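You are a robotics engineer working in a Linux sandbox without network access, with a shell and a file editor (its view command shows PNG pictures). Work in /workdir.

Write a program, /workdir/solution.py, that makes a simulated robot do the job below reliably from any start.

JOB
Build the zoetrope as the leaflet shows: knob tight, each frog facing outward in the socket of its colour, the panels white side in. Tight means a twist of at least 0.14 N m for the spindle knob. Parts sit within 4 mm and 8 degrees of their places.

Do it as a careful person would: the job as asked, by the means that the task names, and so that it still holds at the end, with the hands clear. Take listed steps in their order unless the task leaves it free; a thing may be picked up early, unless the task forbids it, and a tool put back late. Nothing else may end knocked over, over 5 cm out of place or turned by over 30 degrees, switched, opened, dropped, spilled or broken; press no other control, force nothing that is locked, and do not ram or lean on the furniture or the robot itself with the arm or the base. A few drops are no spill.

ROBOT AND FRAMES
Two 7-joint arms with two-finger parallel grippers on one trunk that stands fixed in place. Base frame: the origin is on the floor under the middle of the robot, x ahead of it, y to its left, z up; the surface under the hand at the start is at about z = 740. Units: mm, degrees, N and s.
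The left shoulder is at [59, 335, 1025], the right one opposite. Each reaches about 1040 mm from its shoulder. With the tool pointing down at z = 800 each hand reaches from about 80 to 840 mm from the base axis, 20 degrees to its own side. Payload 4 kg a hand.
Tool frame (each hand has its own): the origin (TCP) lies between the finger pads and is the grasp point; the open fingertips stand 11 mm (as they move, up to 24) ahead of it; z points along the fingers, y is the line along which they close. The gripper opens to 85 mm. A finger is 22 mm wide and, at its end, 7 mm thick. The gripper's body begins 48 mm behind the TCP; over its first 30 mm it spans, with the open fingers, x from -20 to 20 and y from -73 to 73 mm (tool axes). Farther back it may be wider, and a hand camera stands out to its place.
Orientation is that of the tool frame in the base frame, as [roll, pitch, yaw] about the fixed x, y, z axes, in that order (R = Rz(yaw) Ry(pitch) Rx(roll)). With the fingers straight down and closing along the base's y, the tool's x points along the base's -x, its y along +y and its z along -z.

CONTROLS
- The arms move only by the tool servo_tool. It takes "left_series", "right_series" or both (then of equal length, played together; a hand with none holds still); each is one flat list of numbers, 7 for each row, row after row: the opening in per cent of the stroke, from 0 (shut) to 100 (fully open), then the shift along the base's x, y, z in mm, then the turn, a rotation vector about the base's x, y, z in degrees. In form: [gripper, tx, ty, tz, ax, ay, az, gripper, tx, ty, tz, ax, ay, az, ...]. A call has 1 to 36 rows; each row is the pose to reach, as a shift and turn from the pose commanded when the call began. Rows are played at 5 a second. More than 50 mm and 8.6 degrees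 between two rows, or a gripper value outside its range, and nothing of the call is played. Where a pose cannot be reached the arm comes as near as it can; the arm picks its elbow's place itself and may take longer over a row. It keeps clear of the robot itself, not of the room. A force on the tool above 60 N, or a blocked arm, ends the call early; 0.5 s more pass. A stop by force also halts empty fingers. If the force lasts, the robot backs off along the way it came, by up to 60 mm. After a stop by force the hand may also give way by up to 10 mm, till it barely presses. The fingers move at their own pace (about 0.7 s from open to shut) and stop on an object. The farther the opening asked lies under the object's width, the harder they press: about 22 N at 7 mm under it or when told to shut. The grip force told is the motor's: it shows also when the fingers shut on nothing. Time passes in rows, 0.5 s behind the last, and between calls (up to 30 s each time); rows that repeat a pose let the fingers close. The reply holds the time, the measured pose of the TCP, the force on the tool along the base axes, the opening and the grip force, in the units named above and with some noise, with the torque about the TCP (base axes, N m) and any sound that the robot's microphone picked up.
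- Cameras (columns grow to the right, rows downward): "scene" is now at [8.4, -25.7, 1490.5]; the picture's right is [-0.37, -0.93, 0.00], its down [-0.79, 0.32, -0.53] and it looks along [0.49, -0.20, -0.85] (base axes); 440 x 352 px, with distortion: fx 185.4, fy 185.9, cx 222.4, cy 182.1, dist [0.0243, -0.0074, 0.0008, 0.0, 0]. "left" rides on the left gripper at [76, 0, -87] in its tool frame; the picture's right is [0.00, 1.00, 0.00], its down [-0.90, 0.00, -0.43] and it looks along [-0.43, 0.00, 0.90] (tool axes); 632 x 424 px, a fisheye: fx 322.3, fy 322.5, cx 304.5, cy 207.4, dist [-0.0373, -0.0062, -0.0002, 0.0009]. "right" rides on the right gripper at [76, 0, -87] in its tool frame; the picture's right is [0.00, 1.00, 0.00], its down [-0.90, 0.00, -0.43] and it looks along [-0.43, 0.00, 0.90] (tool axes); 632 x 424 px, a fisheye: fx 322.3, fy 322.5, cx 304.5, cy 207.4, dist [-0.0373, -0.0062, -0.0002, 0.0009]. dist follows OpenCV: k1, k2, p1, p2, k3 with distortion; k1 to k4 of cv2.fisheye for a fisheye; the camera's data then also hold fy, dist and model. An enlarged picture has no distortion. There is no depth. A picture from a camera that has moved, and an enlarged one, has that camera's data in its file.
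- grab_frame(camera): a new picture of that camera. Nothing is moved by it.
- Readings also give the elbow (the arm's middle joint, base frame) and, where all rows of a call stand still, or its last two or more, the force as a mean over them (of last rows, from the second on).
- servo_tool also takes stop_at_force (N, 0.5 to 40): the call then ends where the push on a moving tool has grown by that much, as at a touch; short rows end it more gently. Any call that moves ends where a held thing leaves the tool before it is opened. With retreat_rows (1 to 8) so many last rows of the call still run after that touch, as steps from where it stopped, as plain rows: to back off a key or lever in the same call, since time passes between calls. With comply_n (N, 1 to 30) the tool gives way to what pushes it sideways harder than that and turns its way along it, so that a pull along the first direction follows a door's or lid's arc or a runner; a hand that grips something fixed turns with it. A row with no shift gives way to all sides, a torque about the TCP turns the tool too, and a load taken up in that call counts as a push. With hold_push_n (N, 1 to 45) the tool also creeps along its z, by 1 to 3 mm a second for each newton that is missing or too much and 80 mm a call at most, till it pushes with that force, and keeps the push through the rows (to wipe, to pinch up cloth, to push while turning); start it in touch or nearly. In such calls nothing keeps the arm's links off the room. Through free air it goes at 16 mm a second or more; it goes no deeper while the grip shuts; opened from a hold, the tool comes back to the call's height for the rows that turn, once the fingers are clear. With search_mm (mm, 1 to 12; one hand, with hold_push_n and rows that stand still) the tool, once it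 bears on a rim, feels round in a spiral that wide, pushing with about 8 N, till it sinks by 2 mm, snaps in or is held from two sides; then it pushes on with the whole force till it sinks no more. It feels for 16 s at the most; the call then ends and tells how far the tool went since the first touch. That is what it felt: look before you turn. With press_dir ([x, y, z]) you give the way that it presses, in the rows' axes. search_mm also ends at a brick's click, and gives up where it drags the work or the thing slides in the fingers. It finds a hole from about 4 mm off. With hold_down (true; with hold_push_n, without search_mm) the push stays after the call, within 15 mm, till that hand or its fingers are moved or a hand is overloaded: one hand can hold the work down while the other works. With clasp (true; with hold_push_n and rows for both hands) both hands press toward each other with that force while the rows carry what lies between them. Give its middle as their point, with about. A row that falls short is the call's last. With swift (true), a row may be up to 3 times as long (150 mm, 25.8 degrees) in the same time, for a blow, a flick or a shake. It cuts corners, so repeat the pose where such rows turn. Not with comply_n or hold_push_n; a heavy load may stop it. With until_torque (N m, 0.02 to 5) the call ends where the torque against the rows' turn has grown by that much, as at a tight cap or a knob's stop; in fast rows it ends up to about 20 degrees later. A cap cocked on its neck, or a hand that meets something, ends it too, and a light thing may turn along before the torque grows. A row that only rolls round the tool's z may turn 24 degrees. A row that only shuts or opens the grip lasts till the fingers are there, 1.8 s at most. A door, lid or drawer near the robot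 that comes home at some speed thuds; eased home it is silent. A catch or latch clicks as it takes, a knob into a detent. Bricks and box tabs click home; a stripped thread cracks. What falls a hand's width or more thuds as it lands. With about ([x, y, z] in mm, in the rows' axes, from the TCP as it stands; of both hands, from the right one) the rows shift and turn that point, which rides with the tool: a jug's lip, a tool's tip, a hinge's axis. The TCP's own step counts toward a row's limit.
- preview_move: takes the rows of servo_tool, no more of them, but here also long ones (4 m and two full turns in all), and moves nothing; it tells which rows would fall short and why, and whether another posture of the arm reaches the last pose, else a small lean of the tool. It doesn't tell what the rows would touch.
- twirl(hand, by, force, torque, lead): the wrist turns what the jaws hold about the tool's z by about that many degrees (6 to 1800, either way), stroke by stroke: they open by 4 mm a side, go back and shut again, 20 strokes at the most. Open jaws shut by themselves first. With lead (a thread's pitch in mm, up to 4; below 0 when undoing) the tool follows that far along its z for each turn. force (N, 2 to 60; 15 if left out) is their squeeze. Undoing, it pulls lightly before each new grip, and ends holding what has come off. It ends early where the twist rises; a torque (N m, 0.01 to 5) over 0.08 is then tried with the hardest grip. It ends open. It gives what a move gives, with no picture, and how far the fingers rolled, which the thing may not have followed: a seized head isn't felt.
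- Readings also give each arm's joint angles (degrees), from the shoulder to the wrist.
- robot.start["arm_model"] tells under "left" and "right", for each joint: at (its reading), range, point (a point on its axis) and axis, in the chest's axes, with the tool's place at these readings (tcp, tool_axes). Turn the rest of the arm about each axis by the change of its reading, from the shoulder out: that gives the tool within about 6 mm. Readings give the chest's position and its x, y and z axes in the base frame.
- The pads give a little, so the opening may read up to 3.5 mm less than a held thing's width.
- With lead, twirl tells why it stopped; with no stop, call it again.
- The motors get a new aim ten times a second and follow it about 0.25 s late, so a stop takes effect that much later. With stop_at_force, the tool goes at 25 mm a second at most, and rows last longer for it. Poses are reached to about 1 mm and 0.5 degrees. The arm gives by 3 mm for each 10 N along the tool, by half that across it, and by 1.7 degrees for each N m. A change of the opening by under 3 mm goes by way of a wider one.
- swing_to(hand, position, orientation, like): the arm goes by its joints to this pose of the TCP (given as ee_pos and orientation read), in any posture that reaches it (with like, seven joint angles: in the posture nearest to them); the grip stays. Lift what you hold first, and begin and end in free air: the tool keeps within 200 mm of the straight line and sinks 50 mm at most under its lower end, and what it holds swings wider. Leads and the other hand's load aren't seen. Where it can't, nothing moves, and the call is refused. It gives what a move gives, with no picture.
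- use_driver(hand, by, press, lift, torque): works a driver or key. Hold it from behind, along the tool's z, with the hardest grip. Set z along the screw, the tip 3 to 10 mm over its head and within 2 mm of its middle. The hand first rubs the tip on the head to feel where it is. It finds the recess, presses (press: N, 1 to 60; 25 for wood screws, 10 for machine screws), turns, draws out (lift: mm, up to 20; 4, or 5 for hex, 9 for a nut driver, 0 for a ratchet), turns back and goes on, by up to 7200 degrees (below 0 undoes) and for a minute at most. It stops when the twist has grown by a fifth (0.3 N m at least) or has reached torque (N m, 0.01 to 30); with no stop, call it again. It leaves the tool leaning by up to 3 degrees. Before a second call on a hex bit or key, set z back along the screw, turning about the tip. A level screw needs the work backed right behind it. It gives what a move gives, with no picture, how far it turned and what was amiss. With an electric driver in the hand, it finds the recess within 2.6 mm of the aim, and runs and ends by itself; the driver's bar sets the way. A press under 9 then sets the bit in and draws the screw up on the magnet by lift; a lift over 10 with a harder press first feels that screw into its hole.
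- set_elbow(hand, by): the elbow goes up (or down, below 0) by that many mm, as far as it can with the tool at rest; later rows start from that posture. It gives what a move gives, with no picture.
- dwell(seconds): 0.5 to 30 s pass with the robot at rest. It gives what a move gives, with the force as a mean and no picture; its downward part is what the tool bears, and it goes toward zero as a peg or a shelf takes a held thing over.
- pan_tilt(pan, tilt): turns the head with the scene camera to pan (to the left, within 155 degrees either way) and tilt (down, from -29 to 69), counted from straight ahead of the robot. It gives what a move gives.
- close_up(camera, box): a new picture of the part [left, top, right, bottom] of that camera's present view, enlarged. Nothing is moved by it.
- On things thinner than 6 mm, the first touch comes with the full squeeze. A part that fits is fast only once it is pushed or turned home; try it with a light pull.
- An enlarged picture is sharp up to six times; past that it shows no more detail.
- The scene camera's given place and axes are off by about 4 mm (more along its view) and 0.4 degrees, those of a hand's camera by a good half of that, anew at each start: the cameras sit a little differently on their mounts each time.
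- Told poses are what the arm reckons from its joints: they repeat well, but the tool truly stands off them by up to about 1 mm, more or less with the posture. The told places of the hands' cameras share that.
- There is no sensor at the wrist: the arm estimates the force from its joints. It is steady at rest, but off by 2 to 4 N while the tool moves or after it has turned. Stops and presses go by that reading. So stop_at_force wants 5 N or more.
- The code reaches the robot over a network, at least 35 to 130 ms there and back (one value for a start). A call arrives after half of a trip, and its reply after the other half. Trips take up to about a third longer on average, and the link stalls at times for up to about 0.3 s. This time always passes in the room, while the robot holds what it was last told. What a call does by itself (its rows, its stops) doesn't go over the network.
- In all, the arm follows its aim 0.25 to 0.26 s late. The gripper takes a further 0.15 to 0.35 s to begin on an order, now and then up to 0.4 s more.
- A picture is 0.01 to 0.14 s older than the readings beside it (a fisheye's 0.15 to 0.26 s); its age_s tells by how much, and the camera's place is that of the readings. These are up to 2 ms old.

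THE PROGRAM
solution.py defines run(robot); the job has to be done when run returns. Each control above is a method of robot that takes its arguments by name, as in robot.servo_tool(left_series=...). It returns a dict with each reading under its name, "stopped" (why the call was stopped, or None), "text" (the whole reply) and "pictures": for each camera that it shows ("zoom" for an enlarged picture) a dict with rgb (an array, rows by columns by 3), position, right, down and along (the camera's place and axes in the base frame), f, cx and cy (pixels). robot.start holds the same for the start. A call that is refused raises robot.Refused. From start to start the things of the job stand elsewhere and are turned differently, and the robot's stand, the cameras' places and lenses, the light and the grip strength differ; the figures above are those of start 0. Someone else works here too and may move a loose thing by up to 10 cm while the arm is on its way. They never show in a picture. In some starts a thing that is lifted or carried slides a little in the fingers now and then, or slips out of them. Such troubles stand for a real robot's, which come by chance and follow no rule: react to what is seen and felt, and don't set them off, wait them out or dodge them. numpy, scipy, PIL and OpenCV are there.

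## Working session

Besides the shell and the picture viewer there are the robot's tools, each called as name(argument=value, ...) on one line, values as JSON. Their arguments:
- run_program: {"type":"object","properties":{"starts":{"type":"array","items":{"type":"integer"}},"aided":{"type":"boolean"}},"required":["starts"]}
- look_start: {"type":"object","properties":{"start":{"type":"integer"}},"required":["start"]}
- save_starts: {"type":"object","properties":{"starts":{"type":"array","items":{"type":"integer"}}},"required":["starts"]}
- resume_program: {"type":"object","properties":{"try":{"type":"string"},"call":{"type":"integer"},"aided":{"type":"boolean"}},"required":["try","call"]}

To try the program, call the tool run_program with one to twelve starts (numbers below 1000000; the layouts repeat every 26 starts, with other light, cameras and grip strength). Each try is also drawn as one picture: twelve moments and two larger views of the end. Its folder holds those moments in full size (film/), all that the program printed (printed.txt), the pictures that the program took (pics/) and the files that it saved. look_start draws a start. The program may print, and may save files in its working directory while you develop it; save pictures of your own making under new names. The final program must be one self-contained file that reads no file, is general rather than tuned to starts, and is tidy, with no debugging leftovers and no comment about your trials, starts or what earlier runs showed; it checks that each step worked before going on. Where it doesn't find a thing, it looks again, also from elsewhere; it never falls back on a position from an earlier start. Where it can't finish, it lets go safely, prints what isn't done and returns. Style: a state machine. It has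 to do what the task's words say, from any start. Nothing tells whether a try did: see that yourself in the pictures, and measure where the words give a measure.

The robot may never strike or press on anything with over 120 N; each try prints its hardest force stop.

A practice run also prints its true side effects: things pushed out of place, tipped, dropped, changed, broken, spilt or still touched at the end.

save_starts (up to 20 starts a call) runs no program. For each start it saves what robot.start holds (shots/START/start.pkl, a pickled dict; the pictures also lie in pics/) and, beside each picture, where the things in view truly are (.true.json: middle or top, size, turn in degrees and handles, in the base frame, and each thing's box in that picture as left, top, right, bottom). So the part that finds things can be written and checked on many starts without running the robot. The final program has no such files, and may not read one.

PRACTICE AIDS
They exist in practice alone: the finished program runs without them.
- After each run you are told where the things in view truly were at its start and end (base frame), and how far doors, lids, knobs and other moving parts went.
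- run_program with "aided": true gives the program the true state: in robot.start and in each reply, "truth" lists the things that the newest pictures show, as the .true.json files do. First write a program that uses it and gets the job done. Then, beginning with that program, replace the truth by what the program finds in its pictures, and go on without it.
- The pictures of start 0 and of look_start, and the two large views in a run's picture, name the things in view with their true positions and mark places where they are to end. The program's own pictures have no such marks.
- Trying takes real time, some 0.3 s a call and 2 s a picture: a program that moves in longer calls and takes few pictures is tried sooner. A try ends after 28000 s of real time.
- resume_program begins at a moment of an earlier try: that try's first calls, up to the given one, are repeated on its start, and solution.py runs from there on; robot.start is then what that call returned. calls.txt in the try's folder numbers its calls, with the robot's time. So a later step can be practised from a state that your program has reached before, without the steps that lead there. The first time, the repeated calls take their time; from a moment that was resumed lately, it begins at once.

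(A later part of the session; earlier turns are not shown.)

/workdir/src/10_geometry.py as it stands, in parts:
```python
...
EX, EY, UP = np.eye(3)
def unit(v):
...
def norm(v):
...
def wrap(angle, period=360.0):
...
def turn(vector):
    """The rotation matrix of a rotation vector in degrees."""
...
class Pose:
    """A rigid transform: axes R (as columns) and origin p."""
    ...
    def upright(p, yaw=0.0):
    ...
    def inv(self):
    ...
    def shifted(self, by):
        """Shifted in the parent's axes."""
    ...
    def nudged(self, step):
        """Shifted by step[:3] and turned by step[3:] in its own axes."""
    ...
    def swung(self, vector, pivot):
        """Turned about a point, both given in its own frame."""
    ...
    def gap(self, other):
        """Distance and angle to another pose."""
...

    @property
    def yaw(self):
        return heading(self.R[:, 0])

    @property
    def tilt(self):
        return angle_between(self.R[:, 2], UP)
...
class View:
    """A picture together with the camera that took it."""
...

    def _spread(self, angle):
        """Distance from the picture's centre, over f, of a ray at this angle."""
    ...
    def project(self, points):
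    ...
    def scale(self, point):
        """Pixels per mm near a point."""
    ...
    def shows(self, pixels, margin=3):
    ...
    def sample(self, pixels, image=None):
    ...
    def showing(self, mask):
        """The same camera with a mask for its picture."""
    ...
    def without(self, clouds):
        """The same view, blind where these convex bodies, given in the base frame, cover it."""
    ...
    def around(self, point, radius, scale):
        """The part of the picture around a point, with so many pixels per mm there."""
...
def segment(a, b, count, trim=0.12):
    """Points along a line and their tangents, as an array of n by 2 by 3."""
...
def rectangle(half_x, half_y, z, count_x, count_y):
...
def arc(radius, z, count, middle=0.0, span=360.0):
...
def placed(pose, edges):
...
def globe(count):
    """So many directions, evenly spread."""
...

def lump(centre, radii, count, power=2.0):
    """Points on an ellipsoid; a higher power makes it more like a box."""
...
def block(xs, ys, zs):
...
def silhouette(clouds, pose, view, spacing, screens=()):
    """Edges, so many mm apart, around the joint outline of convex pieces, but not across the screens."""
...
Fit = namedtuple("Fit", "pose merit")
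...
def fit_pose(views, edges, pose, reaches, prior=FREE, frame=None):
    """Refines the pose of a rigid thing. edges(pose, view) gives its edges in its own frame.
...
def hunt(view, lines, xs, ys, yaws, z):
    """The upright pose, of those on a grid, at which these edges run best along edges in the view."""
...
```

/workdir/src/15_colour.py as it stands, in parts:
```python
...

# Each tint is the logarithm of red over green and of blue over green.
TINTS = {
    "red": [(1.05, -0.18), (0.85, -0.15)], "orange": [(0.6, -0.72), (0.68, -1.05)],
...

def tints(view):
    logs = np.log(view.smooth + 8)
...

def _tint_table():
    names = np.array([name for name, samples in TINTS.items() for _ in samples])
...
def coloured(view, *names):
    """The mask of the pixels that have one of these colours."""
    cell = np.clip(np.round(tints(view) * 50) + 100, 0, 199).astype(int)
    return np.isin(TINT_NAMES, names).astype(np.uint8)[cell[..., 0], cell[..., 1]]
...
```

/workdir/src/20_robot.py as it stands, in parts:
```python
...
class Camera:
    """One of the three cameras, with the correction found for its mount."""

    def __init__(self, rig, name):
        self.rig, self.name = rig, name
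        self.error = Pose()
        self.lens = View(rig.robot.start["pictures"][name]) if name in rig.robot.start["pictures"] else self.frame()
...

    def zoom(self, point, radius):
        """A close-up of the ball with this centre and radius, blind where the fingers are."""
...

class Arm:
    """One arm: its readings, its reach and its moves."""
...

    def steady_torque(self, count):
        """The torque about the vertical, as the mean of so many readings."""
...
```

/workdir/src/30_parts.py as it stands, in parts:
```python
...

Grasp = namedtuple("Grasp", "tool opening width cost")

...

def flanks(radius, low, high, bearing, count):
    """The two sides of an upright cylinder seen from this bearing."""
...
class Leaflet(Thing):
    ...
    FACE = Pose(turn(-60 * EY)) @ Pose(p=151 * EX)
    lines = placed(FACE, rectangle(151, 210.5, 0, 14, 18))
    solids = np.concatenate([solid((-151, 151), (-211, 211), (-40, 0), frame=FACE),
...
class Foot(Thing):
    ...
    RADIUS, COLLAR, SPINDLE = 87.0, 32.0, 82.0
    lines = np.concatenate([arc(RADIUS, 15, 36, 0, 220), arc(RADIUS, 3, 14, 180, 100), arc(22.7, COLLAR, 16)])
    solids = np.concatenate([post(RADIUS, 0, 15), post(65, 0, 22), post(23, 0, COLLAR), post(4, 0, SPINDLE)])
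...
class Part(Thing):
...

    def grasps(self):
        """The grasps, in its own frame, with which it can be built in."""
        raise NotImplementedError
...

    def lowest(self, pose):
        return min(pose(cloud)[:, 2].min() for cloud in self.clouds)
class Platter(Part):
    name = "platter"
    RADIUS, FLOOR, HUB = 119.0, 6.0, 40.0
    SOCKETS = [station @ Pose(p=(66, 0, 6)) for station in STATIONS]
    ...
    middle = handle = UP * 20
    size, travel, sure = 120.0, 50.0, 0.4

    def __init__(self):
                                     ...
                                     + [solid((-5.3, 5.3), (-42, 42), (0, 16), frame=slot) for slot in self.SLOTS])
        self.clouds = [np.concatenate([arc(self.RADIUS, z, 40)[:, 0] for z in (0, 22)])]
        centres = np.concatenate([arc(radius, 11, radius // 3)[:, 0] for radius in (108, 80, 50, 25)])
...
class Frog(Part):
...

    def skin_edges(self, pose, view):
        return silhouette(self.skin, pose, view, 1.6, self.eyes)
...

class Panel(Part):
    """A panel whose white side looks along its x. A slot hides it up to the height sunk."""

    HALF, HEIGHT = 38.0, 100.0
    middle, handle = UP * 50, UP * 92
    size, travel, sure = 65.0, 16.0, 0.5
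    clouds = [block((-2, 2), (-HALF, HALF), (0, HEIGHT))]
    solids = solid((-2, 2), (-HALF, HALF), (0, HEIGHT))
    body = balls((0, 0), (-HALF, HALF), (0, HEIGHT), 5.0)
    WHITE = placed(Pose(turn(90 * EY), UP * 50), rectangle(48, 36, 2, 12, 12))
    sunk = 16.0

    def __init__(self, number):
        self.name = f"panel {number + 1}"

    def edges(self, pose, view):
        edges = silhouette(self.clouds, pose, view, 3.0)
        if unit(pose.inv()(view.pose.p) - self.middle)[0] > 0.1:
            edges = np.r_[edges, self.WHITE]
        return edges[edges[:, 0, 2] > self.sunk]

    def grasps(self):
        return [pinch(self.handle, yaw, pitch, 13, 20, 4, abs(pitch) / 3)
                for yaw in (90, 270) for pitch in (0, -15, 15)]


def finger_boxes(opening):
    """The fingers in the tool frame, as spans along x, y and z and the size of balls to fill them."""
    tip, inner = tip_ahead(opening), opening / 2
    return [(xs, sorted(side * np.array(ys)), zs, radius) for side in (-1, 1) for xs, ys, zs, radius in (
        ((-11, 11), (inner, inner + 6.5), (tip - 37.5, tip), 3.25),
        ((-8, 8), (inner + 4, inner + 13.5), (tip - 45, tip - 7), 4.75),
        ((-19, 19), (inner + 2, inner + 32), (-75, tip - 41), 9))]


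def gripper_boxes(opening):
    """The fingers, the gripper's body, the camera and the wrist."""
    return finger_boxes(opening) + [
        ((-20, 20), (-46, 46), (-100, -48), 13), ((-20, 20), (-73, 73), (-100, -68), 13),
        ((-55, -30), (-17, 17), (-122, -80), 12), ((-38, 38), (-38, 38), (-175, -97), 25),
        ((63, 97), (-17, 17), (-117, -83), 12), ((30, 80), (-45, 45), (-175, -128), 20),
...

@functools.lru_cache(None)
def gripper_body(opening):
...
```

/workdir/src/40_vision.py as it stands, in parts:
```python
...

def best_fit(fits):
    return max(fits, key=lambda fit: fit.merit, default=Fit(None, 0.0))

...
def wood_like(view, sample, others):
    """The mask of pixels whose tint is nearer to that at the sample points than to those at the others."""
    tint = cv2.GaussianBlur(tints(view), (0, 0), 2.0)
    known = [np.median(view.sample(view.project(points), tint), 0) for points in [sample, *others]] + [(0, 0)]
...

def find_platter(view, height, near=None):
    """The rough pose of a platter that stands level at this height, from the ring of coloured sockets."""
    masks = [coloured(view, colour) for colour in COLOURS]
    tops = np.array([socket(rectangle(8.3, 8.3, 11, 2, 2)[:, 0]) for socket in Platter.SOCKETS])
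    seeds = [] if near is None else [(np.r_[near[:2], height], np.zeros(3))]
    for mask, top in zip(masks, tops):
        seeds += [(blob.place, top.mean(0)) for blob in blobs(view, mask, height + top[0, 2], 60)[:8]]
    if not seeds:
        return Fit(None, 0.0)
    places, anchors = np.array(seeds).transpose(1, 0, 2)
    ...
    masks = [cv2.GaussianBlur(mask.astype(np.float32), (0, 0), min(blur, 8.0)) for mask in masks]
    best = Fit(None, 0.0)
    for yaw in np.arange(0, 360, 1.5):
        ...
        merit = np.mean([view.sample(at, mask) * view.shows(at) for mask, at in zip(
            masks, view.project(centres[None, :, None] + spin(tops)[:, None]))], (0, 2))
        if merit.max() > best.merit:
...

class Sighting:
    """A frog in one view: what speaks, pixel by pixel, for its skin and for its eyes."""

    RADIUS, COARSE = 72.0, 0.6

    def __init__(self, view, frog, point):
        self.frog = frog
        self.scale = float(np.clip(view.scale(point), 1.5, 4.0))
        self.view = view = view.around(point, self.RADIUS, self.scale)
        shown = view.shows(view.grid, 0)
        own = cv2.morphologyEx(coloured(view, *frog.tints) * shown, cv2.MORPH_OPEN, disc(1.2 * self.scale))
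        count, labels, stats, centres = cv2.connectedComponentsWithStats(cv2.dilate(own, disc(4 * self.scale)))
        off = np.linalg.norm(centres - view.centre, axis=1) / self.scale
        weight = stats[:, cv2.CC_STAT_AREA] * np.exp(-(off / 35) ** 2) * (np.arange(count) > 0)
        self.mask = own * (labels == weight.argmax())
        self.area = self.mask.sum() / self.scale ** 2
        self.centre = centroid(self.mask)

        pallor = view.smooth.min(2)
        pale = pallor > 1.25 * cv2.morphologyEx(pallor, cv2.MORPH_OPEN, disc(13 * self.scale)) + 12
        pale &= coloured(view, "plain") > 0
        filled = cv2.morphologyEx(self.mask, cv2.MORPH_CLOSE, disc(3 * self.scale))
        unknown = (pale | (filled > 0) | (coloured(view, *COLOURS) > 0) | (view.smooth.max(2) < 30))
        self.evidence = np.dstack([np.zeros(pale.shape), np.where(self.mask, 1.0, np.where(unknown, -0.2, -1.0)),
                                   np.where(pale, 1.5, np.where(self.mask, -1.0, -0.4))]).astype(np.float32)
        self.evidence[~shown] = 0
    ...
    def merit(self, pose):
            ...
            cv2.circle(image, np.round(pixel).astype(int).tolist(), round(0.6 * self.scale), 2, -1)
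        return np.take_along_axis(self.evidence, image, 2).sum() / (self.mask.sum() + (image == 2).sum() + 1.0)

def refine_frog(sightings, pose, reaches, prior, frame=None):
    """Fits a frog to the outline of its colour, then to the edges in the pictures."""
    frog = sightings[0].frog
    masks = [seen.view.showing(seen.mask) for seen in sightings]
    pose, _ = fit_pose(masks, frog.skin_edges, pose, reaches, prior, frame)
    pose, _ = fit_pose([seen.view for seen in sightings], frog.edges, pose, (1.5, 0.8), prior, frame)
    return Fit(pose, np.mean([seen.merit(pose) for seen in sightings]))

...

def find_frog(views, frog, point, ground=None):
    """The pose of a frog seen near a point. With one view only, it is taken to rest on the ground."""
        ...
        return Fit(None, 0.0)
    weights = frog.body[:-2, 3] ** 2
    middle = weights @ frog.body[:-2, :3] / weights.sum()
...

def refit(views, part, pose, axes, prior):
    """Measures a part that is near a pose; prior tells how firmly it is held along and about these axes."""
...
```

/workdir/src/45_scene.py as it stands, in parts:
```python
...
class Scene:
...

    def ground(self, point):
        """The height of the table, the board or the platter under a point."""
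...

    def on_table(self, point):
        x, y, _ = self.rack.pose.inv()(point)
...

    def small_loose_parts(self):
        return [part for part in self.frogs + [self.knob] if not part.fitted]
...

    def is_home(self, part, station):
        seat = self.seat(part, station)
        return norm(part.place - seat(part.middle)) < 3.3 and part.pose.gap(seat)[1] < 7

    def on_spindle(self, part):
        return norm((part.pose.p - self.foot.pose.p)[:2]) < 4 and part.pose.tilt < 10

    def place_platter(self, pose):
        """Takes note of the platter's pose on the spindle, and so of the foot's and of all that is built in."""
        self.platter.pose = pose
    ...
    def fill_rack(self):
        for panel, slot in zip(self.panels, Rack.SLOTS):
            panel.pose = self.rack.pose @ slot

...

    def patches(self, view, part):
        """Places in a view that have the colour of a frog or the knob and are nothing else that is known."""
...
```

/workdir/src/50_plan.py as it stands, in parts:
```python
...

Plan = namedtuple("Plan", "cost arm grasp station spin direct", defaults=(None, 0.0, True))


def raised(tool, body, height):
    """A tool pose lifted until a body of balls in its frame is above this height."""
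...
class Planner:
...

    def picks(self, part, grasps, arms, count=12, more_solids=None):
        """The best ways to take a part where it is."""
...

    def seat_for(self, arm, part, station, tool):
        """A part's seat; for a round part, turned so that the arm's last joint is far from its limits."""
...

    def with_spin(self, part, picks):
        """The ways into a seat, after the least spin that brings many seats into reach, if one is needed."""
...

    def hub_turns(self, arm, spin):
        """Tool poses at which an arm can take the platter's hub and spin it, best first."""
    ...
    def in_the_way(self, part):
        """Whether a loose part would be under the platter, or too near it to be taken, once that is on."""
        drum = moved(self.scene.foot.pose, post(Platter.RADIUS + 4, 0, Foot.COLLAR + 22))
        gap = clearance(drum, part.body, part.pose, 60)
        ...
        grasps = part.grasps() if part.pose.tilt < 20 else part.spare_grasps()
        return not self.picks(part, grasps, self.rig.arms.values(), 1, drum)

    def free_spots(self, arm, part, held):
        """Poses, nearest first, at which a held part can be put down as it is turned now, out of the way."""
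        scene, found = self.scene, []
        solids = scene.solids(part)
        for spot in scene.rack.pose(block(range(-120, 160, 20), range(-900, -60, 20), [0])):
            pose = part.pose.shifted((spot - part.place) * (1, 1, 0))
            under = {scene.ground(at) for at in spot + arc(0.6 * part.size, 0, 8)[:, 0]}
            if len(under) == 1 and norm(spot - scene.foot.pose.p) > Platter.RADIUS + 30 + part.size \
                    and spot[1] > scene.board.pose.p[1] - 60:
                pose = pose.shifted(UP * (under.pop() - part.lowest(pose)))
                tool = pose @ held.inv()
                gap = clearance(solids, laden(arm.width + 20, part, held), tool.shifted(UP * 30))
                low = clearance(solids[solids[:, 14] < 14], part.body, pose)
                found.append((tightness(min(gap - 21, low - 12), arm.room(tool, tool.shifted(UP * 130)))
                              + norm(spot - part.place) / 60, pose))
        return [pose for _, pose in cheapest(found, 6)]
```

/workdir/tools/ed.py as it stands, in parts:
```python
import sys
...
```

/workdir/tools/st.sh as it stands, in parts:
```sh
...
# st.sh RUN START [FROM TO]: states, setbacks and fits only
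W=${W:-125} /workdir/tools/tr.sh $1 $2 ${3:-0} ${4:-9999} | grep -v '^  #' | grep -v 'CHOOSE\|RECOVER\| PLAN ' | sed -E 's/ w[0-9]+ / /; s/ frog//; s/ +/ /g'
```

```bash
cd /workdir && cp -r src backup/src_019 && cd tools && cat > /tmp/e1.py <<'P'
import sys; sys.path.insert(0,'/workdir/tools')
from ed import *
# geometry
sub('10','''def lump(centre,''','''def ball(centre, radius):
    return np.add(centre, radius * globe(80))


def lump(centre,''')
# robot
between('20','    def zoom(self, point, radius):','class Arm:','''    def zoom(self, points):
        """A close-up that shows these points, blind where the gripper is."""
        arm, lens = self.rig.arms.get(self.name), self.lens
        if arm:
            lens.told = arm.pose @ arm.mount
        lens.pose = lens.told @ self.error
        ahead = lens.pose.inv()(points)
        flat = np.clip(ahead[:, :2] / np.maximum(ahead[:, 2:], 1.0), -self.WIDEST, self.WIDEST)
        corners = np.sort(lens.project(lens.pose(block(*zip(flat.min(0), flat.max(0)), [1]))), 0)
        box = np.r_[np.clip(corners[1] - 2, 0, lens.size - 20), np.clip(corners[2] + 2, 20, lens.size)]
        box[2:] = np.maximum(box[2:], box[:2] + 20)
        reply = self.rig.robot.close_up(camera=self.name, box=[int(round(b)) for b in box])
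        view = View(reply["pictures"]["zoom"], self.error)
        return view.without(arm.clouds) if arm else view


''')
sub('20','''correction found for its mount."""

''','''correction found for its mount."""

    WIDEST = np.array([1.5, 1.0])

''')
sub('20','''    def steady_torque(''','''    @property
    def clouds(self):
        """The convex pieces of the gripper, without its camera."""
        return [self.pose(block(*(np.linspace(*span, 5) for span in box[:3]))) for box in jaw_boxes(self.width)]

    def steady_torque(''')
between('20','    @property\n    def twisted','    @property\n    def parked','''    @property
    def drift(self):
        """How far the shoulder or the wrist has slipped toward its mirrored posture."""
        return 180.0 if self.joints[5] < 0 else abs(self.joints[0] - self.posture(self.pose)[0][0])

''')
# parts
between('30','Grasp = namedtuple','def flanks','''Grasp = namedtuple("Grasp", "tool opening width cost leeway")


def pinch(point, yaw, pitch, depth, opening, width, cost=0.0, leeway=4.5):
    """A grasp whose fingertips reach past a point by this depth and shut to this width, within the leeway."""
    axes = fingers_down(yaw, pitch)
    return Grasp(Pose(axes, np.add(point, axes[:, 2] * (depth - tip_ahead(width)))), opening, width, cost, leeway)


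''')
sub('30','''    def lowest(self, pose):''','''    def rough_grasps(self):
        """Grasps from above, however it lies now, that will do for moving it to a free place."""
        points, found = self.pose(np.concatenate(self.clouds)) - self.place, []
        for yaw, pitch, depth in itertools.product(range(0, 360, 15), (0, -25, 25), (8, 3)):
            along, across, _ = (points @ fingers_down(yaw)).T
            low, high = np.sort(across[abs(along) < 11])[[0, -1]]
            grasp = pinch(self.place + fingers_down(yaw)[:, 1] * (low + high) / 2, yaw, pitch, depth,
                          round(high - low) + 10, round(high - low), (high - low - depth) / 3, 10)
            found.append(grasp._replace(tool=self.pose.inv() @ grasp.tool))
        return found

    def lowest(self, pose):''')
sub('30','RADIUS, FLOOR, HUB = 119.0, 6.0, 40.0','RADIUS, FLOOR, RIM, HUB = 119.0, 6.0, 22.0, 40.0')
sub('30','for z in (0, 22)])]','for z in (0, self.RIM)])]')
sub('30','size, travel, sure = 120.0, 50.0, 0.4','size, travel, sure = 120.0, 50.0, 0.45')
between('30','    def skin_edges(','    def grasps(self):\n        return [pinch(self.middle, yaw, pitch, 10','''    def skin_edges(self, pose, view, lookalikes=()):
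        """The outline of the skin, except in front of things of the same colour."""
        return silhouette(self.skin, pose, view, 1.6, self.eyes + [pose.inv()(cloud) for cloud in lookalikes])

    def edges(self, pose, view, lookalikes=()):
        rims = silhouette(self.eyes, pose, view, 1.6)
        rims = rims[~self.behind_trunk(rims[:, 0], pose.inv()(view.pose.p))]
        return np.r_[self.skin_edges(pose, view, lookalikes), rims]

''')
between('30','class Panel(Part):','def finger_boxes','''class Panel(Part):
    """A panel whose white side looks along its x. Its two ends are alike."""

    HALF, HEIGHT = 38.0, 100.0
    middle, handle = UP * 50, UP * 92
    size, travel, sure = 72.0, 16.0, 0.5
    CORNERS = np.array([(0, -HALF, 0), (0, HALF, 0), (0, HALF, HEIGHT), (0, -HALF, HEIGHT)])
    WHITE = placed(Pose(turn(90 * EY), middle), rectangle(48, 36, 2, 12, 12))
    clouds = [block((-2, 2), (-HALF, HALF), (0, HEIGHT))]
    solids = solid((-2, 2), (-HALF, HALF), (0, HEIGHT))
    body = balls((0, 0), (-HALF, HALF), (0, HEIGHT), 5.0)

    def __init__(self, number):
        self.name = f"panel {number + 1}"
        self.rack_pose = None

    def edges(self, pose, view):
        """Seen edge on, its two ends count much; what a slot hides is left out."""
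        eye = pose.inv()(view.pose.p)
        facing = unit(eye - self.middle)[0]
        edges = [silhouette(self.clouds, pose, view, 3.0)]
        if facing > 0.1:
            edges.append(self.WHITE)
        elif facing > -0.1:
            bearings = np.cross(unit(self.CORNERS - eye), self.middle - eye)[:, 0]
            edges += [segment(end - EX, end + EX, 16) for end in self.CORNERS[[bearings.argmin(), bearings.argmax()]]]
        edges = np.concatenate(edges)
        in_slot = pose.tilt < 15 and pose.p[2] < TABLE + Foot.COLLAR + Platter.RIM
        return edges[edges[:, 0, 2] > self.travel] if in_slot else edges

    def grasps(self):
        return [pinch(self.handle, yaw, pitch, 13, 20, 4, abs(pitch) / 3, 2)
                for yaw in (90, 270) for pitch in (0, -15, 15)]

    def spare_grasps(self):
        across = [pinch(UP * z, yaw, side * 90 + lean, depth, STROKE, 2 * self.HALF,
                        abs(z - 50) / 8 + abs(lean) / 5 + (8 - depth) / 2)
                  for z in (50, 35, 20) for yaw in (0, 180) for side in (-1, 1) for lean in (0, -20, 20, -40, 40)
                  for depth in (8, 4, 0.7)]
        pinches = [pinch((0, self.HALF * np.sin(np.radians(yaw)) * side, z), yaw, pitch, 20, 22, 4, leeway=2)
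                   for yaw in (90, 270) for side, z, pitch in ((0, 0, 180), (1, 35, 90), (-1, 35, -90),
                                                               (1, 0, 135), (-1, 0, -135))]
        return across + pinches


''')
between('30','def gripper_boxes','@functools','''def jaw_boxes(opening):
    """The fingers and the gripper's body."""
    return finger_boxes(opening) + [
        ((-20, 20), (-46, 46), (-100, -48), 13), ((-20, 20), (-73, 73), (-100, -68), 13),
        ((-55, -30), (-17, 17), (-122, -80), 12), ((-38, 38), (-38, 38), (-175, -97), 25)]


def gripper_boxes(opening):
    """The fingers, the gripper's body, the camera and the wrist."""
    return jaw_boxes(opening) + [((63, 97), (-17, 17), (-117, -83), 12), ((30, 80), (-45, 45), (-175, -128), 20),
                                 ((-48, 48), (-48, 48), (-370, -150), 48)]


''')
P
python3 /tmp/e1.py; python3 - <<'P'
import sys; sys.path.insert(0,'/workdir/tools')
from lib import *
p=Panel(0)
for g in p.spare_grasps()[-10:]: print(g.tool.p,g.tool.R[:,2],g.tool.R[:,1])
P
```

```text
[ 0.    0.   -4.67] [-0. -0.  1.] [ 1. -0.  0.]
[ 0.   42.67 35.  ] [-0. -1. -0.] [ 1. -0.  0.]
[ -0.   -42.67  35.  ] [ 0.  1. -0.] [ 1. -0.  0.]
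[ 0.  41.3 -3.3] [-0.   -0.71  0.71] [ 1. -0.  0.]
[ -0.  -41.3  -3.3] [0.   0.71 0.71] [ 1. -0.  0.]
[-0.   -0.   -4.67] [0. 0. 1.] [-1.  0.  0.]
[ -0.   -42.67  35.  ] [ 0.  1. -0.] [-1.  0.  0.]
[ 0.   42.67 35.  ] [-0. -1. -0.] [-1.  0.  0.]
[ -0.  -41.3  -3.3] [0.   0.71 0.71] [-1.  0.  0.]
[ 0.  41.3 -3.3] [-0.   -0.71  0.71] [-1.  0.  0.]
```

```bash
cd /workdir/tools && cat > /tmp/e2.py <<'P'
import sys; sys.path.insert(0,'/workdir/tools')
from ed import *
between('40','class Sighting:','        pallor = view.smooth.min(2)','''class Sighting:
    """A frog in one view: what speaks, pixel by pixel, for its skin and for its eyes.

    lookalikes are convex bodies of the frog's colour, given in the base frame.
    """

    RADIUS, COARSE = 72.0, 0.6

    def __init__(self, view, frog, point, lookalikes):
        self.frog, self.lookalikes = frog, lookalikes
        self.scale = float(np.clip(view.scale(point), 1.5, 4.0))
        self.view = view = view.around(point, self.RADIUS, self.scale)
        shown = view.shows(view.grid, 0)
        self.telling = view.without(lookalikes).blind == 0
        own = cv2.morphologyEx(coloured(view, *frog.tints) * shown, cv2.MORPH_OPEN, disc(1.2 * self.scale))
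        count, labels, _, centres = cv2.connectedComponentsWithStats(cv2.dilate(own, disc(4 * self.scale)))
        off = np.linalg.norm(centres - view.centre, axis=1) / self.scale
        skin = (own * np.where(self.telling, 1.0, 0.3)).astype(np.float32)
        weights = np.bincount(labels.ravel(), skin.ravel(), count) * np.exp(-np.nan_to_num(off / 35) ** 2)
        self.mask = own * (labels == weights.argmax())
        self.skin = skin * self.mask
        self.area = (self.mask * self.telling).sum() / self.scale ** 2
        self.centre = centroid(self.skin)

''')
sub('40','''np.where(self.mask, 1.0, np.where(unknown, -0.2, -1.0)),''','''np.where(self.mask, self.skin, np.where(unknown, -0.2, -1.0)),''')
sub('40','''        return np.take_along_axis(self.evidence, image, 2).sum() / (self.mask.sum() + (image == 2).sum() + 1.0)''',
'''        to_explain = self.skin[self.telling | (image[..., 0] > 0)].sum() + (image == 2).sum()
        return np.take_along_axis(self.evidence, image, 2).sum() / (to_explain + 1.0)''')
between('40','    frog = sightings[0].frog\n    masks','    return Fit(pose, np.mean([seen.merit','''    frog, lookalikes = sightings[0].frog, sightings[0].lookalikes
    masks, views = zip(*((seen.view.showing(seen.mask), seen.view) for seen in sightings))
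    pose, _ = fit_pose(masks, functools.partial(frog.skin_edges, lookalikes=lookalikes), pose, reaches, prior, frame)
    pose, _ = fit_pose(views, functools.partial(frog.edges, lookalikes=lookalikes), pose, (1.5, 0.8), prior, frame)
''')
between('40','def find_frog(','    weights = frog.body','''def find_frog(sightings, ground=None):
    """The pose of a frog, however it stands or lies. With one sighting only, it is taken to rest on the ground."""
    if min(seen.area for seen in sightings) < 60:
        return NOTHING
    frog = sightings[0].frog
''')
sub('40','''def best_fit(fits):
    return max(fits, key=lambda fit: fit.merit, default=Fit(None, 0.0))''','''NOTHING = Fit(None, 0.0)


def best_fit(fits):
    return max(fits, key=lambda fit: fit.merit, default=NOTHING)''')
sub('40','''    if not seeds:
        return Fit(None, 0.0)''','''    if not seeds:
        return NOTHING''')
sub('40','    best = Fit(None, 0.0)','    best = NOTHING')
between('40','def refit(',None,'''Doubt = namedtuple("Doubt", "prior starts")


def doubt(prior, x=(0,), y=(0,), z=(0,), pitch=(0,)):
    """How a part may be off its expected pose: how firmly it is held there, and the offsets to fit it from."""
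    return Doubt(prior, sorted((np.array(start, float) for start in itertools.product(x, y, z, [0], pitch, [0])), key=norm))


# In the axes of a tool that points down.
IN_HAND = doubt((2.5, 1.5, 0.4, 1.0, 0.3, 1.0), z=(0, 5, -5, 10, 15), pitch=(0, -3, 3, -6, 6))
AT_REST = doubt((0.1, 0.1, 4.0, 2.0, 2.0, 0.3), x=(0, -2.5, 2.5), y=(0, -2.5, 2.5))
SEATED = doubt((1.5, 1.5, 0.3, 0.5, 0.5, 0.1), z=(0, -5, -10, -15))
OFFERED = doubt((0.3, 0.3, 0.3, 0.1, 0.1, 0.1), x=(0, -4, 4), y=(0, -4, 4))


def refit(refine, pose, frame, how):
    """The best that refine makes of a pose from the offsets of a doubt, in this frame; nearer ones are preferred."""
    best = Fit(pose, 0.0)
    for start in how.starts:
        there = frame.nudged(start)
        fit = refine(there @ frame.inv() @ pose, prior=how.prior, frame=there)
        best = fit if fit.merit > best.merit + 0.03 else best
        if best.merit > 0.92:
            break
    return best
''')
P
python3 /tmp/e2.py; ls ../runs/019_start20/film; python3 - <<'P'
from PIL import Image
import glob
im=Image.open('/workdir/runs/019_start20/film.png');print(im.size)
w,h=im.size
im.crop((0,int(h*0.55),w,h)).save('/workdir/pics/a.png')
P
```

```text
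00_0s.png
01_31s.png
02_85s.png
03_118s.png
04_149s.png
05_354s.png
06_487s.png
07_610s.png
08_760s.png
09_938s.png
10_1282s.png
11_1503s.png
(1280, 1000)
```

View /workdir/pics/a.png

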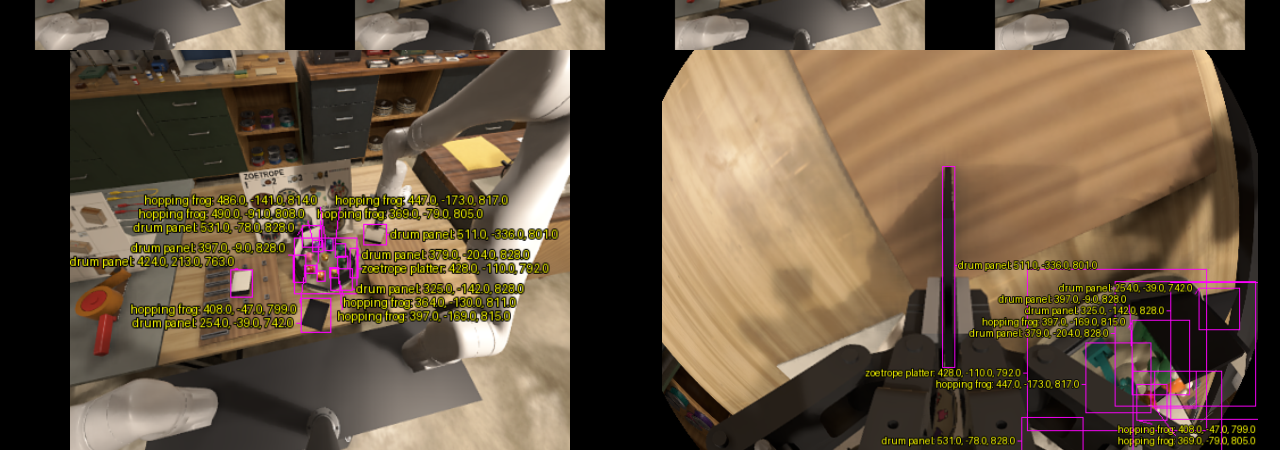

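```bash
cd /workdir/tools && cat > /tmp/e3.py <<'P'
import sys; sys.path.insert(0,'/workdir/tools')
from ed import *
sub('40','''Doubt = namedtuple''','''def quadrangles(view):
    """The corners of the even patches in a view that have about the size and the shape of a panel."""
    logs = np.log(view.smooth.sum(2) + 45)
    steps = cv2.morphologyEx(logs, cv2.MORPH_GRADIENT, disc(3))
    shown, found = view.shows(view.grid), []
    for even in (steps < 0.3, steps < 0.15, logs < np.percentile(logs[shown], 75) - 0.9):
        for place, area, mask in blobs(view, (even & shown).astype(np.uint8), TABLE + 20, 1500, 0):
            hull = cv2.convexHull(cv2.findNonZero(mask))
            corners = cv2.approxPolyDP(hull, 0.035 * cv2.arcLength(hull, True), True)[:, 0]
            if area < 16000 and len(corners) == 4 and mask.sum() > 0.75 * cv2.contourArea(hull):
                found.append(corners.astype(float))
    return found


def panel_poses(view):
    """The poses at which a panel would look like one of the quadrangles in a view."""
    for corners in quadrangles(view):
        rays = view.rays(corners) @ view.pose.R
        for first in (0, 1):
            _, turns, places, errors = cv2.solvePnPGeneric(
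                Panel.CORNERS, np.roll(rays[:, :2] / rays[:, 2:], first, 0), np.eye(3), None, flags=cv2.SOLVEPNP_IPPE)
            for vector, place, error in zip(turns, places, errors):
                if error * norm(place) < 4:
                    yield view.pose @ Pose(cv2.Rodrigues(vector)[0], place[:, 0])


def find_panel(views, panel, pose):
    """A panel near a rough pose. Unless it stands, its z points down, so that its upper end is the one to take."""
    views = [view.around(pose(panel.middle), 100, min(3.0, view.scale(pose(panel.middle)))) for view in views]
    pose = white_side_first(views, pose)
    if (pose.R[2, 2] > 0) != (abs(pose.R[2, 2]) > 0.9):
        pose = pose.swung(180 * EX, panel.middle)
    return fit_pose(views, panel.edges, pose, (6, 4, 2, 1))


Doubt = namedtuple''')

between('45','    def is_home(','    def on_spindle','''    def is_home(self, part, station):
        seat = self.seat(part, station)
        off = part.place - seat(part.middle)
        return norm(off * (1, 1, 0.85)) < 3.3 and part.pose.gap(seat)[1] < 7

    def near_platter(self, part):
        return self.platter.fitted and norm((part.place - self.platter.place)[:2]) < Platter.RADIUS + 10

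''')
sub('45','''            panel.pose = self.rack.pose @ slot''','''            panel.pose = panel.rack_pose = self.rack.pose @ slot''')
between('45','    def patches(',None,'''    def lookalikes(self, part):
        """The convex bodies, in the base frame, that have the colour of a frog or of the knob."""
        known = [(self.platter, socket(Platter.SOCKET))
                 for socket, colour in zip(Platter.SOCKETS, COLOURS) if colour in part.tints]
        if "brass" in part.tints:
            known += [(self.foot, Foot.COLLAR_CLOUD)] * (not self.platter.fitted)
            for other in (self.knob, self.frogs[COLOURS.index("yellow")]):
                if other is not part and other.merit > other.sure:
                    known += [(other, cloud) for cloud in other.clouds]
        return [thing.pose(cloud) for thing, cloud in known if thing.pose]

    def sightings(self, views, frog, point):
        return [Sighting(view, frog, point, self.lookalikes(frog)) for view in views]

    def unobstructed(self, views, part, pose):
        """The views, blind where a panel or a part that is built in stands before a part at this pose."""
        others = [other for other in self.parts[1:]
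                  if other is not part and other.pose and (other.fitted or isinstance(other, Panel))]
        spots, clear = pose(part.body[::1 + len(part.body) // 20, :3]), []
        for view in views:
            sight = np.concatenate([spots + far * unit(view.pose.p - spots) for far in range(12, 200, 4)])
            clear.append(view.without([other.pose(cloud) for other in others for cloud in other.clouds
                                       if distances(moved(other.pose, other.solids[:2]), sight).min() < 3]))
        return clear

    def patches(self, view, part):
        """Places in a view that have the colour of a frog or the knob and are nothing else that is known."""
        blind = view.without(self.lookalikes(part) + [self.leaflet.pose(Leaflet.CLOUD)]).blind
        return [blob.place for blob in blobs(view, coloured(view, *part.tints) * (1 - blind), TABLE + 28, 60, 4.0)
                if blob.area < 2500 and self.on_table(blob.place)]

    def stray_panel(self, views, panel):
        """Looks in these views for a panel that is none of the other panels."""
        def is_new(pose):
            place = pose(panel.middle)
            return self.on_table(place) and TABLE - 40 < place[2] < TABLE + 170 and all(
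                abs(other.pose.inv()(place) - other.middle) @ (3, 1, 1) > 45
                for other in self.panels if other.pose and other is not panel)

        views = [view.without([self.leaflet.pose(Leaflet.CLOUD)]) for view in views]
        starts = distinct((pose for view in views for pose in panel_poses(view) if is_new(pose)), 30, 3, 5)
        return best_fit(fit for fit in (find_panel(views, panel, pose) for pose in starts) if is_new(fit.pose))

    def spot(self, view, part):
        """Looks for a part anywhere in a view."""
        if part is self.platter:
            rough = best_fit(find_platter(view, TABLE + height) for height in (0, BOARD, Foot.COLLAR))
            return rough if rough.merit > 0.35 else NOTHING
        if isinstance(part, Panel):
            return self.stray_panel([view], part)
        places = self.patches(view, part)[:4]
        if part is self.knob:
            return best_fit(find_knob([view], part, place, self.ground(place)) for place in places)
        return best_fit(find_frog(self.sightings([view], part, place), self.ground(place)) for place in places)

    def refresh(self, view, *left_out):
        """Takes note of the loose frogs and the knob that a view shows clearly."""
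        for part in self.small_loose_parts():
            if part not in left_out:
                pose, merit = self.spot(view, part)
                if merit > part.sure and view.shows(view.project(pose(part.body[:, :3]))).all():
                    part.pose, part.merit = pose, merit

    def remeasure(self, views, part, pose, axes, how):
        """Measures a part that is near a pose; how tells in what ways it may be off, along and about these axes."""
        views = self.unobstructed(views, part, pose)
        if isinstance(part, Frog):
            refine = functools.partial(refine_frog, self.sightings(views, part, pose(part.middle)), reaches=(5, 3, 2))
        else:
            refine = functools.partial(fit_pose, views, part.edges, reaches=(3, 1.5, 0.8))
        return refit(refine, pose, Pose(axes, pose(part.handle)), how)

    def measure(self, views, part):
        """The pose of a loose part from two views of the place where it was spotted."""
        clear = self.unobstructed(views, part, part.pose)
        if isinstance(part, Frog):
            fit = find_frog(self.sightings(clear, part, part.pose(part.middle * 0.8)))
        elif part is self.knob:
            fit = find_knob(clear, part, part.place)
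        elif part is self.platter:
            starts = [find_platter(views[0], TABLE + height).pose for height in (0, BOARD, 22, Foot.COLLAR)]
            fit = best_fit(fit_pose(views, part.edges, start, (5, 3, 1.5, 0.8)) for start in starts if start)
        else:
            fit = self.remeasure(views, part, white_side_first(views, part.pose), np.eye(3), OFFERED)
            if fit.merit < 0.7 or fit.pose.tilt > 5:
                fit = best_fit([fit, self.stray_panel(views, part)])
        return fit._replace(pose=self.grounded(views, part, fit.pose)) if fit.pose else fit

    def grounded(self, views, part, pose):
        """A pose that is about on the ground, shifted along the line of sight until it is just on it."""
        sight = pose(part.middle) - np.mean([view.pose.p for view in views], 0)
        drop = self.ground(pose(part.middle)) - part.lowest(pose)
        return pose.shifted(sight * drop / sight[2]) if -4.5 < drop < 6 else pose

    def check_seat(self, views, part, station):
        """Looks whether a part is home at a station, and takes note of it."""
        seat = self.seat(part, station)
        start = white_side_first(views, seat) if isinstance(part, Panel) else seat
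        pose, merit = self.remeasure(views, part, start, fingers_down(0), SEATED)
        part.station, part.fitted = station, False
        if merit > 0.75 * part.sure:
            part.pose = pose
            part.fitted = self.is_home(part, station)
        return part.fitted

    def measure_platter(self, views, screens):
        """Finds how the platter now stands on the spindle; screens are convex bodies in front of it."""
        platter = self.platter
        built = [part.pose(cloud) for part in self.parts[1:] if part.fitted for cloud in part.clouds]
        clear = [view.without(screens + built) for view in views]
        (x, y, z), yaw = platter.pose.p, platter.pose.yaw

        def from_start(pose):
            return fit_pose(clear, platter.edges, Pose.upright(pose.p, pose.yaw), (3, 1.5, 0.8), (0, 0, 1, 30, 30, 0))

        fit = from_start(platter.pose)
        if fit.merit < 0.65:
            near = np.arange(-9, 10, 3.0)
            starts = [hunt(clear[0], platter.lines[::2], x + near, y + near, yaw + np.arange(-22, 23, 1.5), z),
                      find_platter(views[0], z, platter.pose.p).pose]
            fit = best_fit([fit] + [from_start(start) for start in starts if start])
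        if fit.merit < 0.8 * platter.sure:
            raise Setback("the platter was not seen on the spindle")
        self.place_platter(max((fit.pose @ station for station in STATIONS), key=lambda pose: (
            np.mean([socket_merit(view, pose) for view in views]) + 0.08 * (abs(wrap(pose.yaw - yaw)) < 22.5))))
''')
sub('30','''    lines = np.concatenate([arc(RADIUS, 15, 36, 0, 220)''','''    COLLAR_CLOUD = np.concatenate([arc(26, 20, 16)[:, 0], arc(26, COLLAR, 16)[:, 0]])
    lines = np.concatenate([arc(RADIUS, 15, 36, 0, 220)''')
sub('30','''    lines = placed(FACE, rectangle(151''','''    CLOUD = FACE(block(np.linspace(-155, 155, 9), np.linspace(-215, 215, 13), [0]))
    lines = placed(FACE, rectangle(151''')
sub('40','''def find_platter(view, height, near=None):''','''SOCKET_TOPS = np.array([socket(rectangle(8.3, 8.3, 11, 2, 2)[:, 0]) for socket in Platter.SOCKETS])


def socket_merit(view, pose):
    """How much of the sockets' tops has the right colour, if the platter has this pose."""
    return np.mean([view.sample(at, coloured(view, colour)) * view.shows(at)
                    for colour, at in zip(COLOURS, view.project(pose(SOCKET_TOPS)))])


def find_platter(view, height, near=None):''')
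sub('40','''    tops = np.array([socket(rectangle(8.3, 8.3, 11, 2, 2)[:, 0]) for socket in Platter.SOCKETS])
''','')
sub('40','zip(masks, tops)','zip(masks, SOCKET_TOPS)')
sub('40','spin(tops)','spin(SOCKET_TOPS)')
between('15','def tints(view):','def _tint_table','')
sub('15','np.round(tints(view) * 50)','np.round(view.tints * 50)')
sub('40','cv2.GaussianBlur(tints(view)','cv2.GaussianBlur(view.tints')
sub('10','''    def _spread(self, angle):''','''    @functools.cached_property
    def tints(self):
        """For each pixel, the logarithms of red over green and of blue over green."""
        logs = np.log(self.smooth + 8)
        return logs[..., ::2] - logs[..., 1:2]

    def _spread(self, angle):''')
sub('15','# Each tint is the logarithm of red over green and of blue over green.\n','')
P
python3 /tmp/e3.py
```

```text
(no output)
```

```bash
cd /workdir/tools && cat > /tmp/e4.py <<'P'
import sys; sys.path.insert(0,'/workdir/tools')
from ed import *
between('45','    def ground(','    def on_table','''    def ground(self, point, *left_out):
        """The height of the table, the board or the platter under a point."""
        heights = [TABLE]
        for thing, top in ((self.rack, BOARD), (self.board, BOARD), (self.platter, Platter.FLOOR)):
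            if thing.pose and thing not in left_out:
                inside = distances(thing.solids[:1], thing.pose.inv()([point]) * (1, 1, 0) + UP)[0, 0] < 0
                heights += [thing.pose.p[2] + top] * int(inside)
        return max(heights)

''')
sub('45','drop = self.ground(pose(part.middle)) -','drop = self.ground(pose(part.middle), part) -')
between('50','Plan = namedtuple','def raised','''
class Way(Enum):
    """What follows when a part has been taken."""

    DIRECT = auto()     # It goes to its seat.
    HANDED = auto()     # The other hand takes it over.
    ASIDE = auto()      # It is put down at a better place.


Plan = namedtuple("Plan", "cost arm grasp way station spin", defaults=(Way.DIRECT, None, 0.0))


''')
between('50','    def picks(','    def seat_for','''    def picks(self, part, grasps, count=12, more_solids=None):
        """The best ways to take a part where it is."""
        solids = self.scene.solids(part) if more_solids is None else np.r_[self.scene.solids(part), more_solids]
        covered = clearance(solids, part.body, part.pose.shifted(UP * 20), 1) < 0
        steep = [(grasp.cost + (180 - tool.tilt) / 15 + 10 * covered, grasp, tool) for grasp in grasps
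                 for tool in [part.pose @ grasp.tool] if tool.R[2, 2] < -0.75]
        found = []
        for cost, grasp, tool in cheapest(steep, 600):
            if len(found) >= count and cost > found[-1].cost - 4:
                break
            gap = clearance(solids, gripper_body(grasp.opening), tool, 8)
            if gap > 1:
                gap = min([gap, clearance(solids, gripper_body(grasp.width), tool, 8)] + [
                    clearance(solids, gripper_body(grasp.opening), backed(tool, by), 8) for by in (20, STANDOFF)])
                sight = np.linspace(part.place, backed(tool, STANDOFF)(LENS), 30)[5:]
                cost += max(0.0, 12 - distances(solids, sight).min()) / 2
                stops = tool, backed(tool, STANDOFF), raised(tool, laden(grasp.width, part, grasp.tool.inv()), CRUISE + 25)
                found = cheapest(found + [Plan(cost + 2 * arm.parked + tightness(gap, arm.room(*stops)), arm, grasp)
                                          for arm in self.rig.arms.values()], count)
        return found

    def seatings(self, part, picks, spin, daring):
        """The ways on from these picks into a seat, if the platter is first spun by this angle."""
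        scene, found = self.scene, []
        axis = Pose(p=scene.foot.pose.p)
        spun = axis @ Pose(turn(UP * spin)) @ axis.inv()
        built = [thing for thing in scene.parts if thing.fitted]
        solids = np.concatenate([scene.solids(part, *built)] + [moved(spun @ it.pose, it.solids) for it in built])
        for pick, station in itertools.product(picks, scene.stations(part)):
            tool = spun @ self.seat_for(pick.arm, part, station, pick.grasp.tool) @ pick.grasp.tool
            height = CRUISE + (50 if isinstance(part, Panel) else 25)
            room = pick.arm.room(tool, raised(tool, laden(pick.grasp.width, part, pick.grasp.tool.inv()), height))
            if room + daring > 0:
                gap = clearance(solids, gripper_body(pick.grasp.width + PLAY), tool, 8)
                found.append(pick._replace(cost=pick.cost + tightness(gap + daring, room + daring),
                                           station=station, spin=spin))
        return cheapest(found, 99)

''')
between('50','    def with_spin(','    def hub_turns','''    def with_spin(self, part, picks, daring=0.0):
        """The ways into a seat, after the least spin that brings many seats into reach, if one is needed.

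        daring is how much of the margins of reach and clearance may be used up.
        """
        def rank(plans):
            spin = plans[0].spin
            return plans[0].cost - 2 * len({plan.station for plan in plans}) + abs(spin) / 60 + (spin > 0)

        plans = self.seatings(part, picks, 0.0, daring)
        if not picks or self.scene.stations(part) == [None] or (plans and plans[0].cost < picks[0].cost + 14):
            return plans
        options = [self.seatings(part, picks, spin, daring) for spin in np.arange(-180, 180, 22.5) if spin]
        spun = min(filter(None, options), key=rank, default=[])
        return cheapest(plans + [plan._replace(cost=plan.cost + 8) for plan in spun], 99)

    def plans(self, part, aside):
        """The ways, best first, to take a part and build it in, or only to put it aside."""
        def then(way, cost, picks):
            return [pick._replace(cost=pick.cost + cost, way=way) for pick in picks]

        picks = self.picks(part, part.grasps(), 24)
        direct = [] if aside else self.with_spin(part, picks, -0.5)
        if direct or (picks and not isinstance(part, Panel)):
            return direct or then(Way.ASIDE, 30, picks)
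        return (then(Way.ASIDE if aside else Way.HANDED, 30, self.picks(part, part.spare_grasps()))
                or then(Way.ASIDE, 40, self.picks(part, part.rough_grasps())))

''')
sub('50','self.picks(part, grasps, self.rig.arms.values(), 1, drum)','self.picks(part, grasps, 1, drum)')
sub('50','Foot.COLLAR + 22','Foot.COLLAR + Platter.RIM')
between('50','    def free_spots(',None,'''    def free_spots(self, arm, part, held):
        """Poses, best first, at which a held part can be put down as it is turned now, in reach of both arms."""
        scene, found = self.scene, []
        if isinstance(part, Panel):
            return [part.rack_pose]
        solids = scene.solids(part)
        for spot in scene.work_area():
            under = {scene.ground(at, part) for at in spot + arc(0.6 * part.size, 0, 8)[:, 0]}
            if len(under) == 1 and norm(spot - scene.foot.pose.p) > Platter.RADIUS + 30 + part.size:
                pose = part.pose.shifted((spot - part.place) * (1, 1, 0) + UP * (max(under) - part.lowest(part.pose)))
                tool = pose @ held.inv()
                stops = tool, tool.shifted(UP * 130)
                gap = min(clearance(solids, laden(arm.width + 20, part, held), tool.shifted(UP * 30)) - 21,
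                          clearance(solids[solids[:, 11] > max(under)], part.body, pose) - 12)
                other = min(6.0, tightness(8, self.rig.other(arm).room(*stops, winding=False)))
                found.append((tightness(gap, arm.room(*stops)) + other + norm(spot - part.place) / 60, pose))
        return [pose for _, pose in cheapest(found, 6)]
''')
sub('45','''    def small_loose_parts(''','''    def work_area(self):
        """Spots on the table from the rack to the platter's board."""
        spots = self.rack.pose(block(range(-120, 160, 20), range(-900, -60, 20), [0]))
        return spots[spots[:, 1] > self.board.pose.p[1] - 60]

    def small_loose_parts(''')
sub('30','''            found.append(grasp._replace(tool=self.pose.inv() @ grasp.tool))
        return found''','''            found.append(grasp._replace(tool=self.pose.inv() @ grasp.tool))
        return [grasp for grasp in found if grasp.opening < STROKE / 1.5]''')
sub('30','''        points, found = self.pose(np.concatenate(self.clouds)) - self.place, []''','''        points, found = self.pose(self.body[:, :3] + self.body[:, 3:] * globe(40)[:, None]).reshape(-1, 3), []''')
sub('30','along, across, _ = (points @ fingers_down(yaw)).T','along, across, _ = ((points - self.place) @ fingers_down(yaw)).T')
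P
python3 /tmp/e4.py
```

```text
(no output)
```

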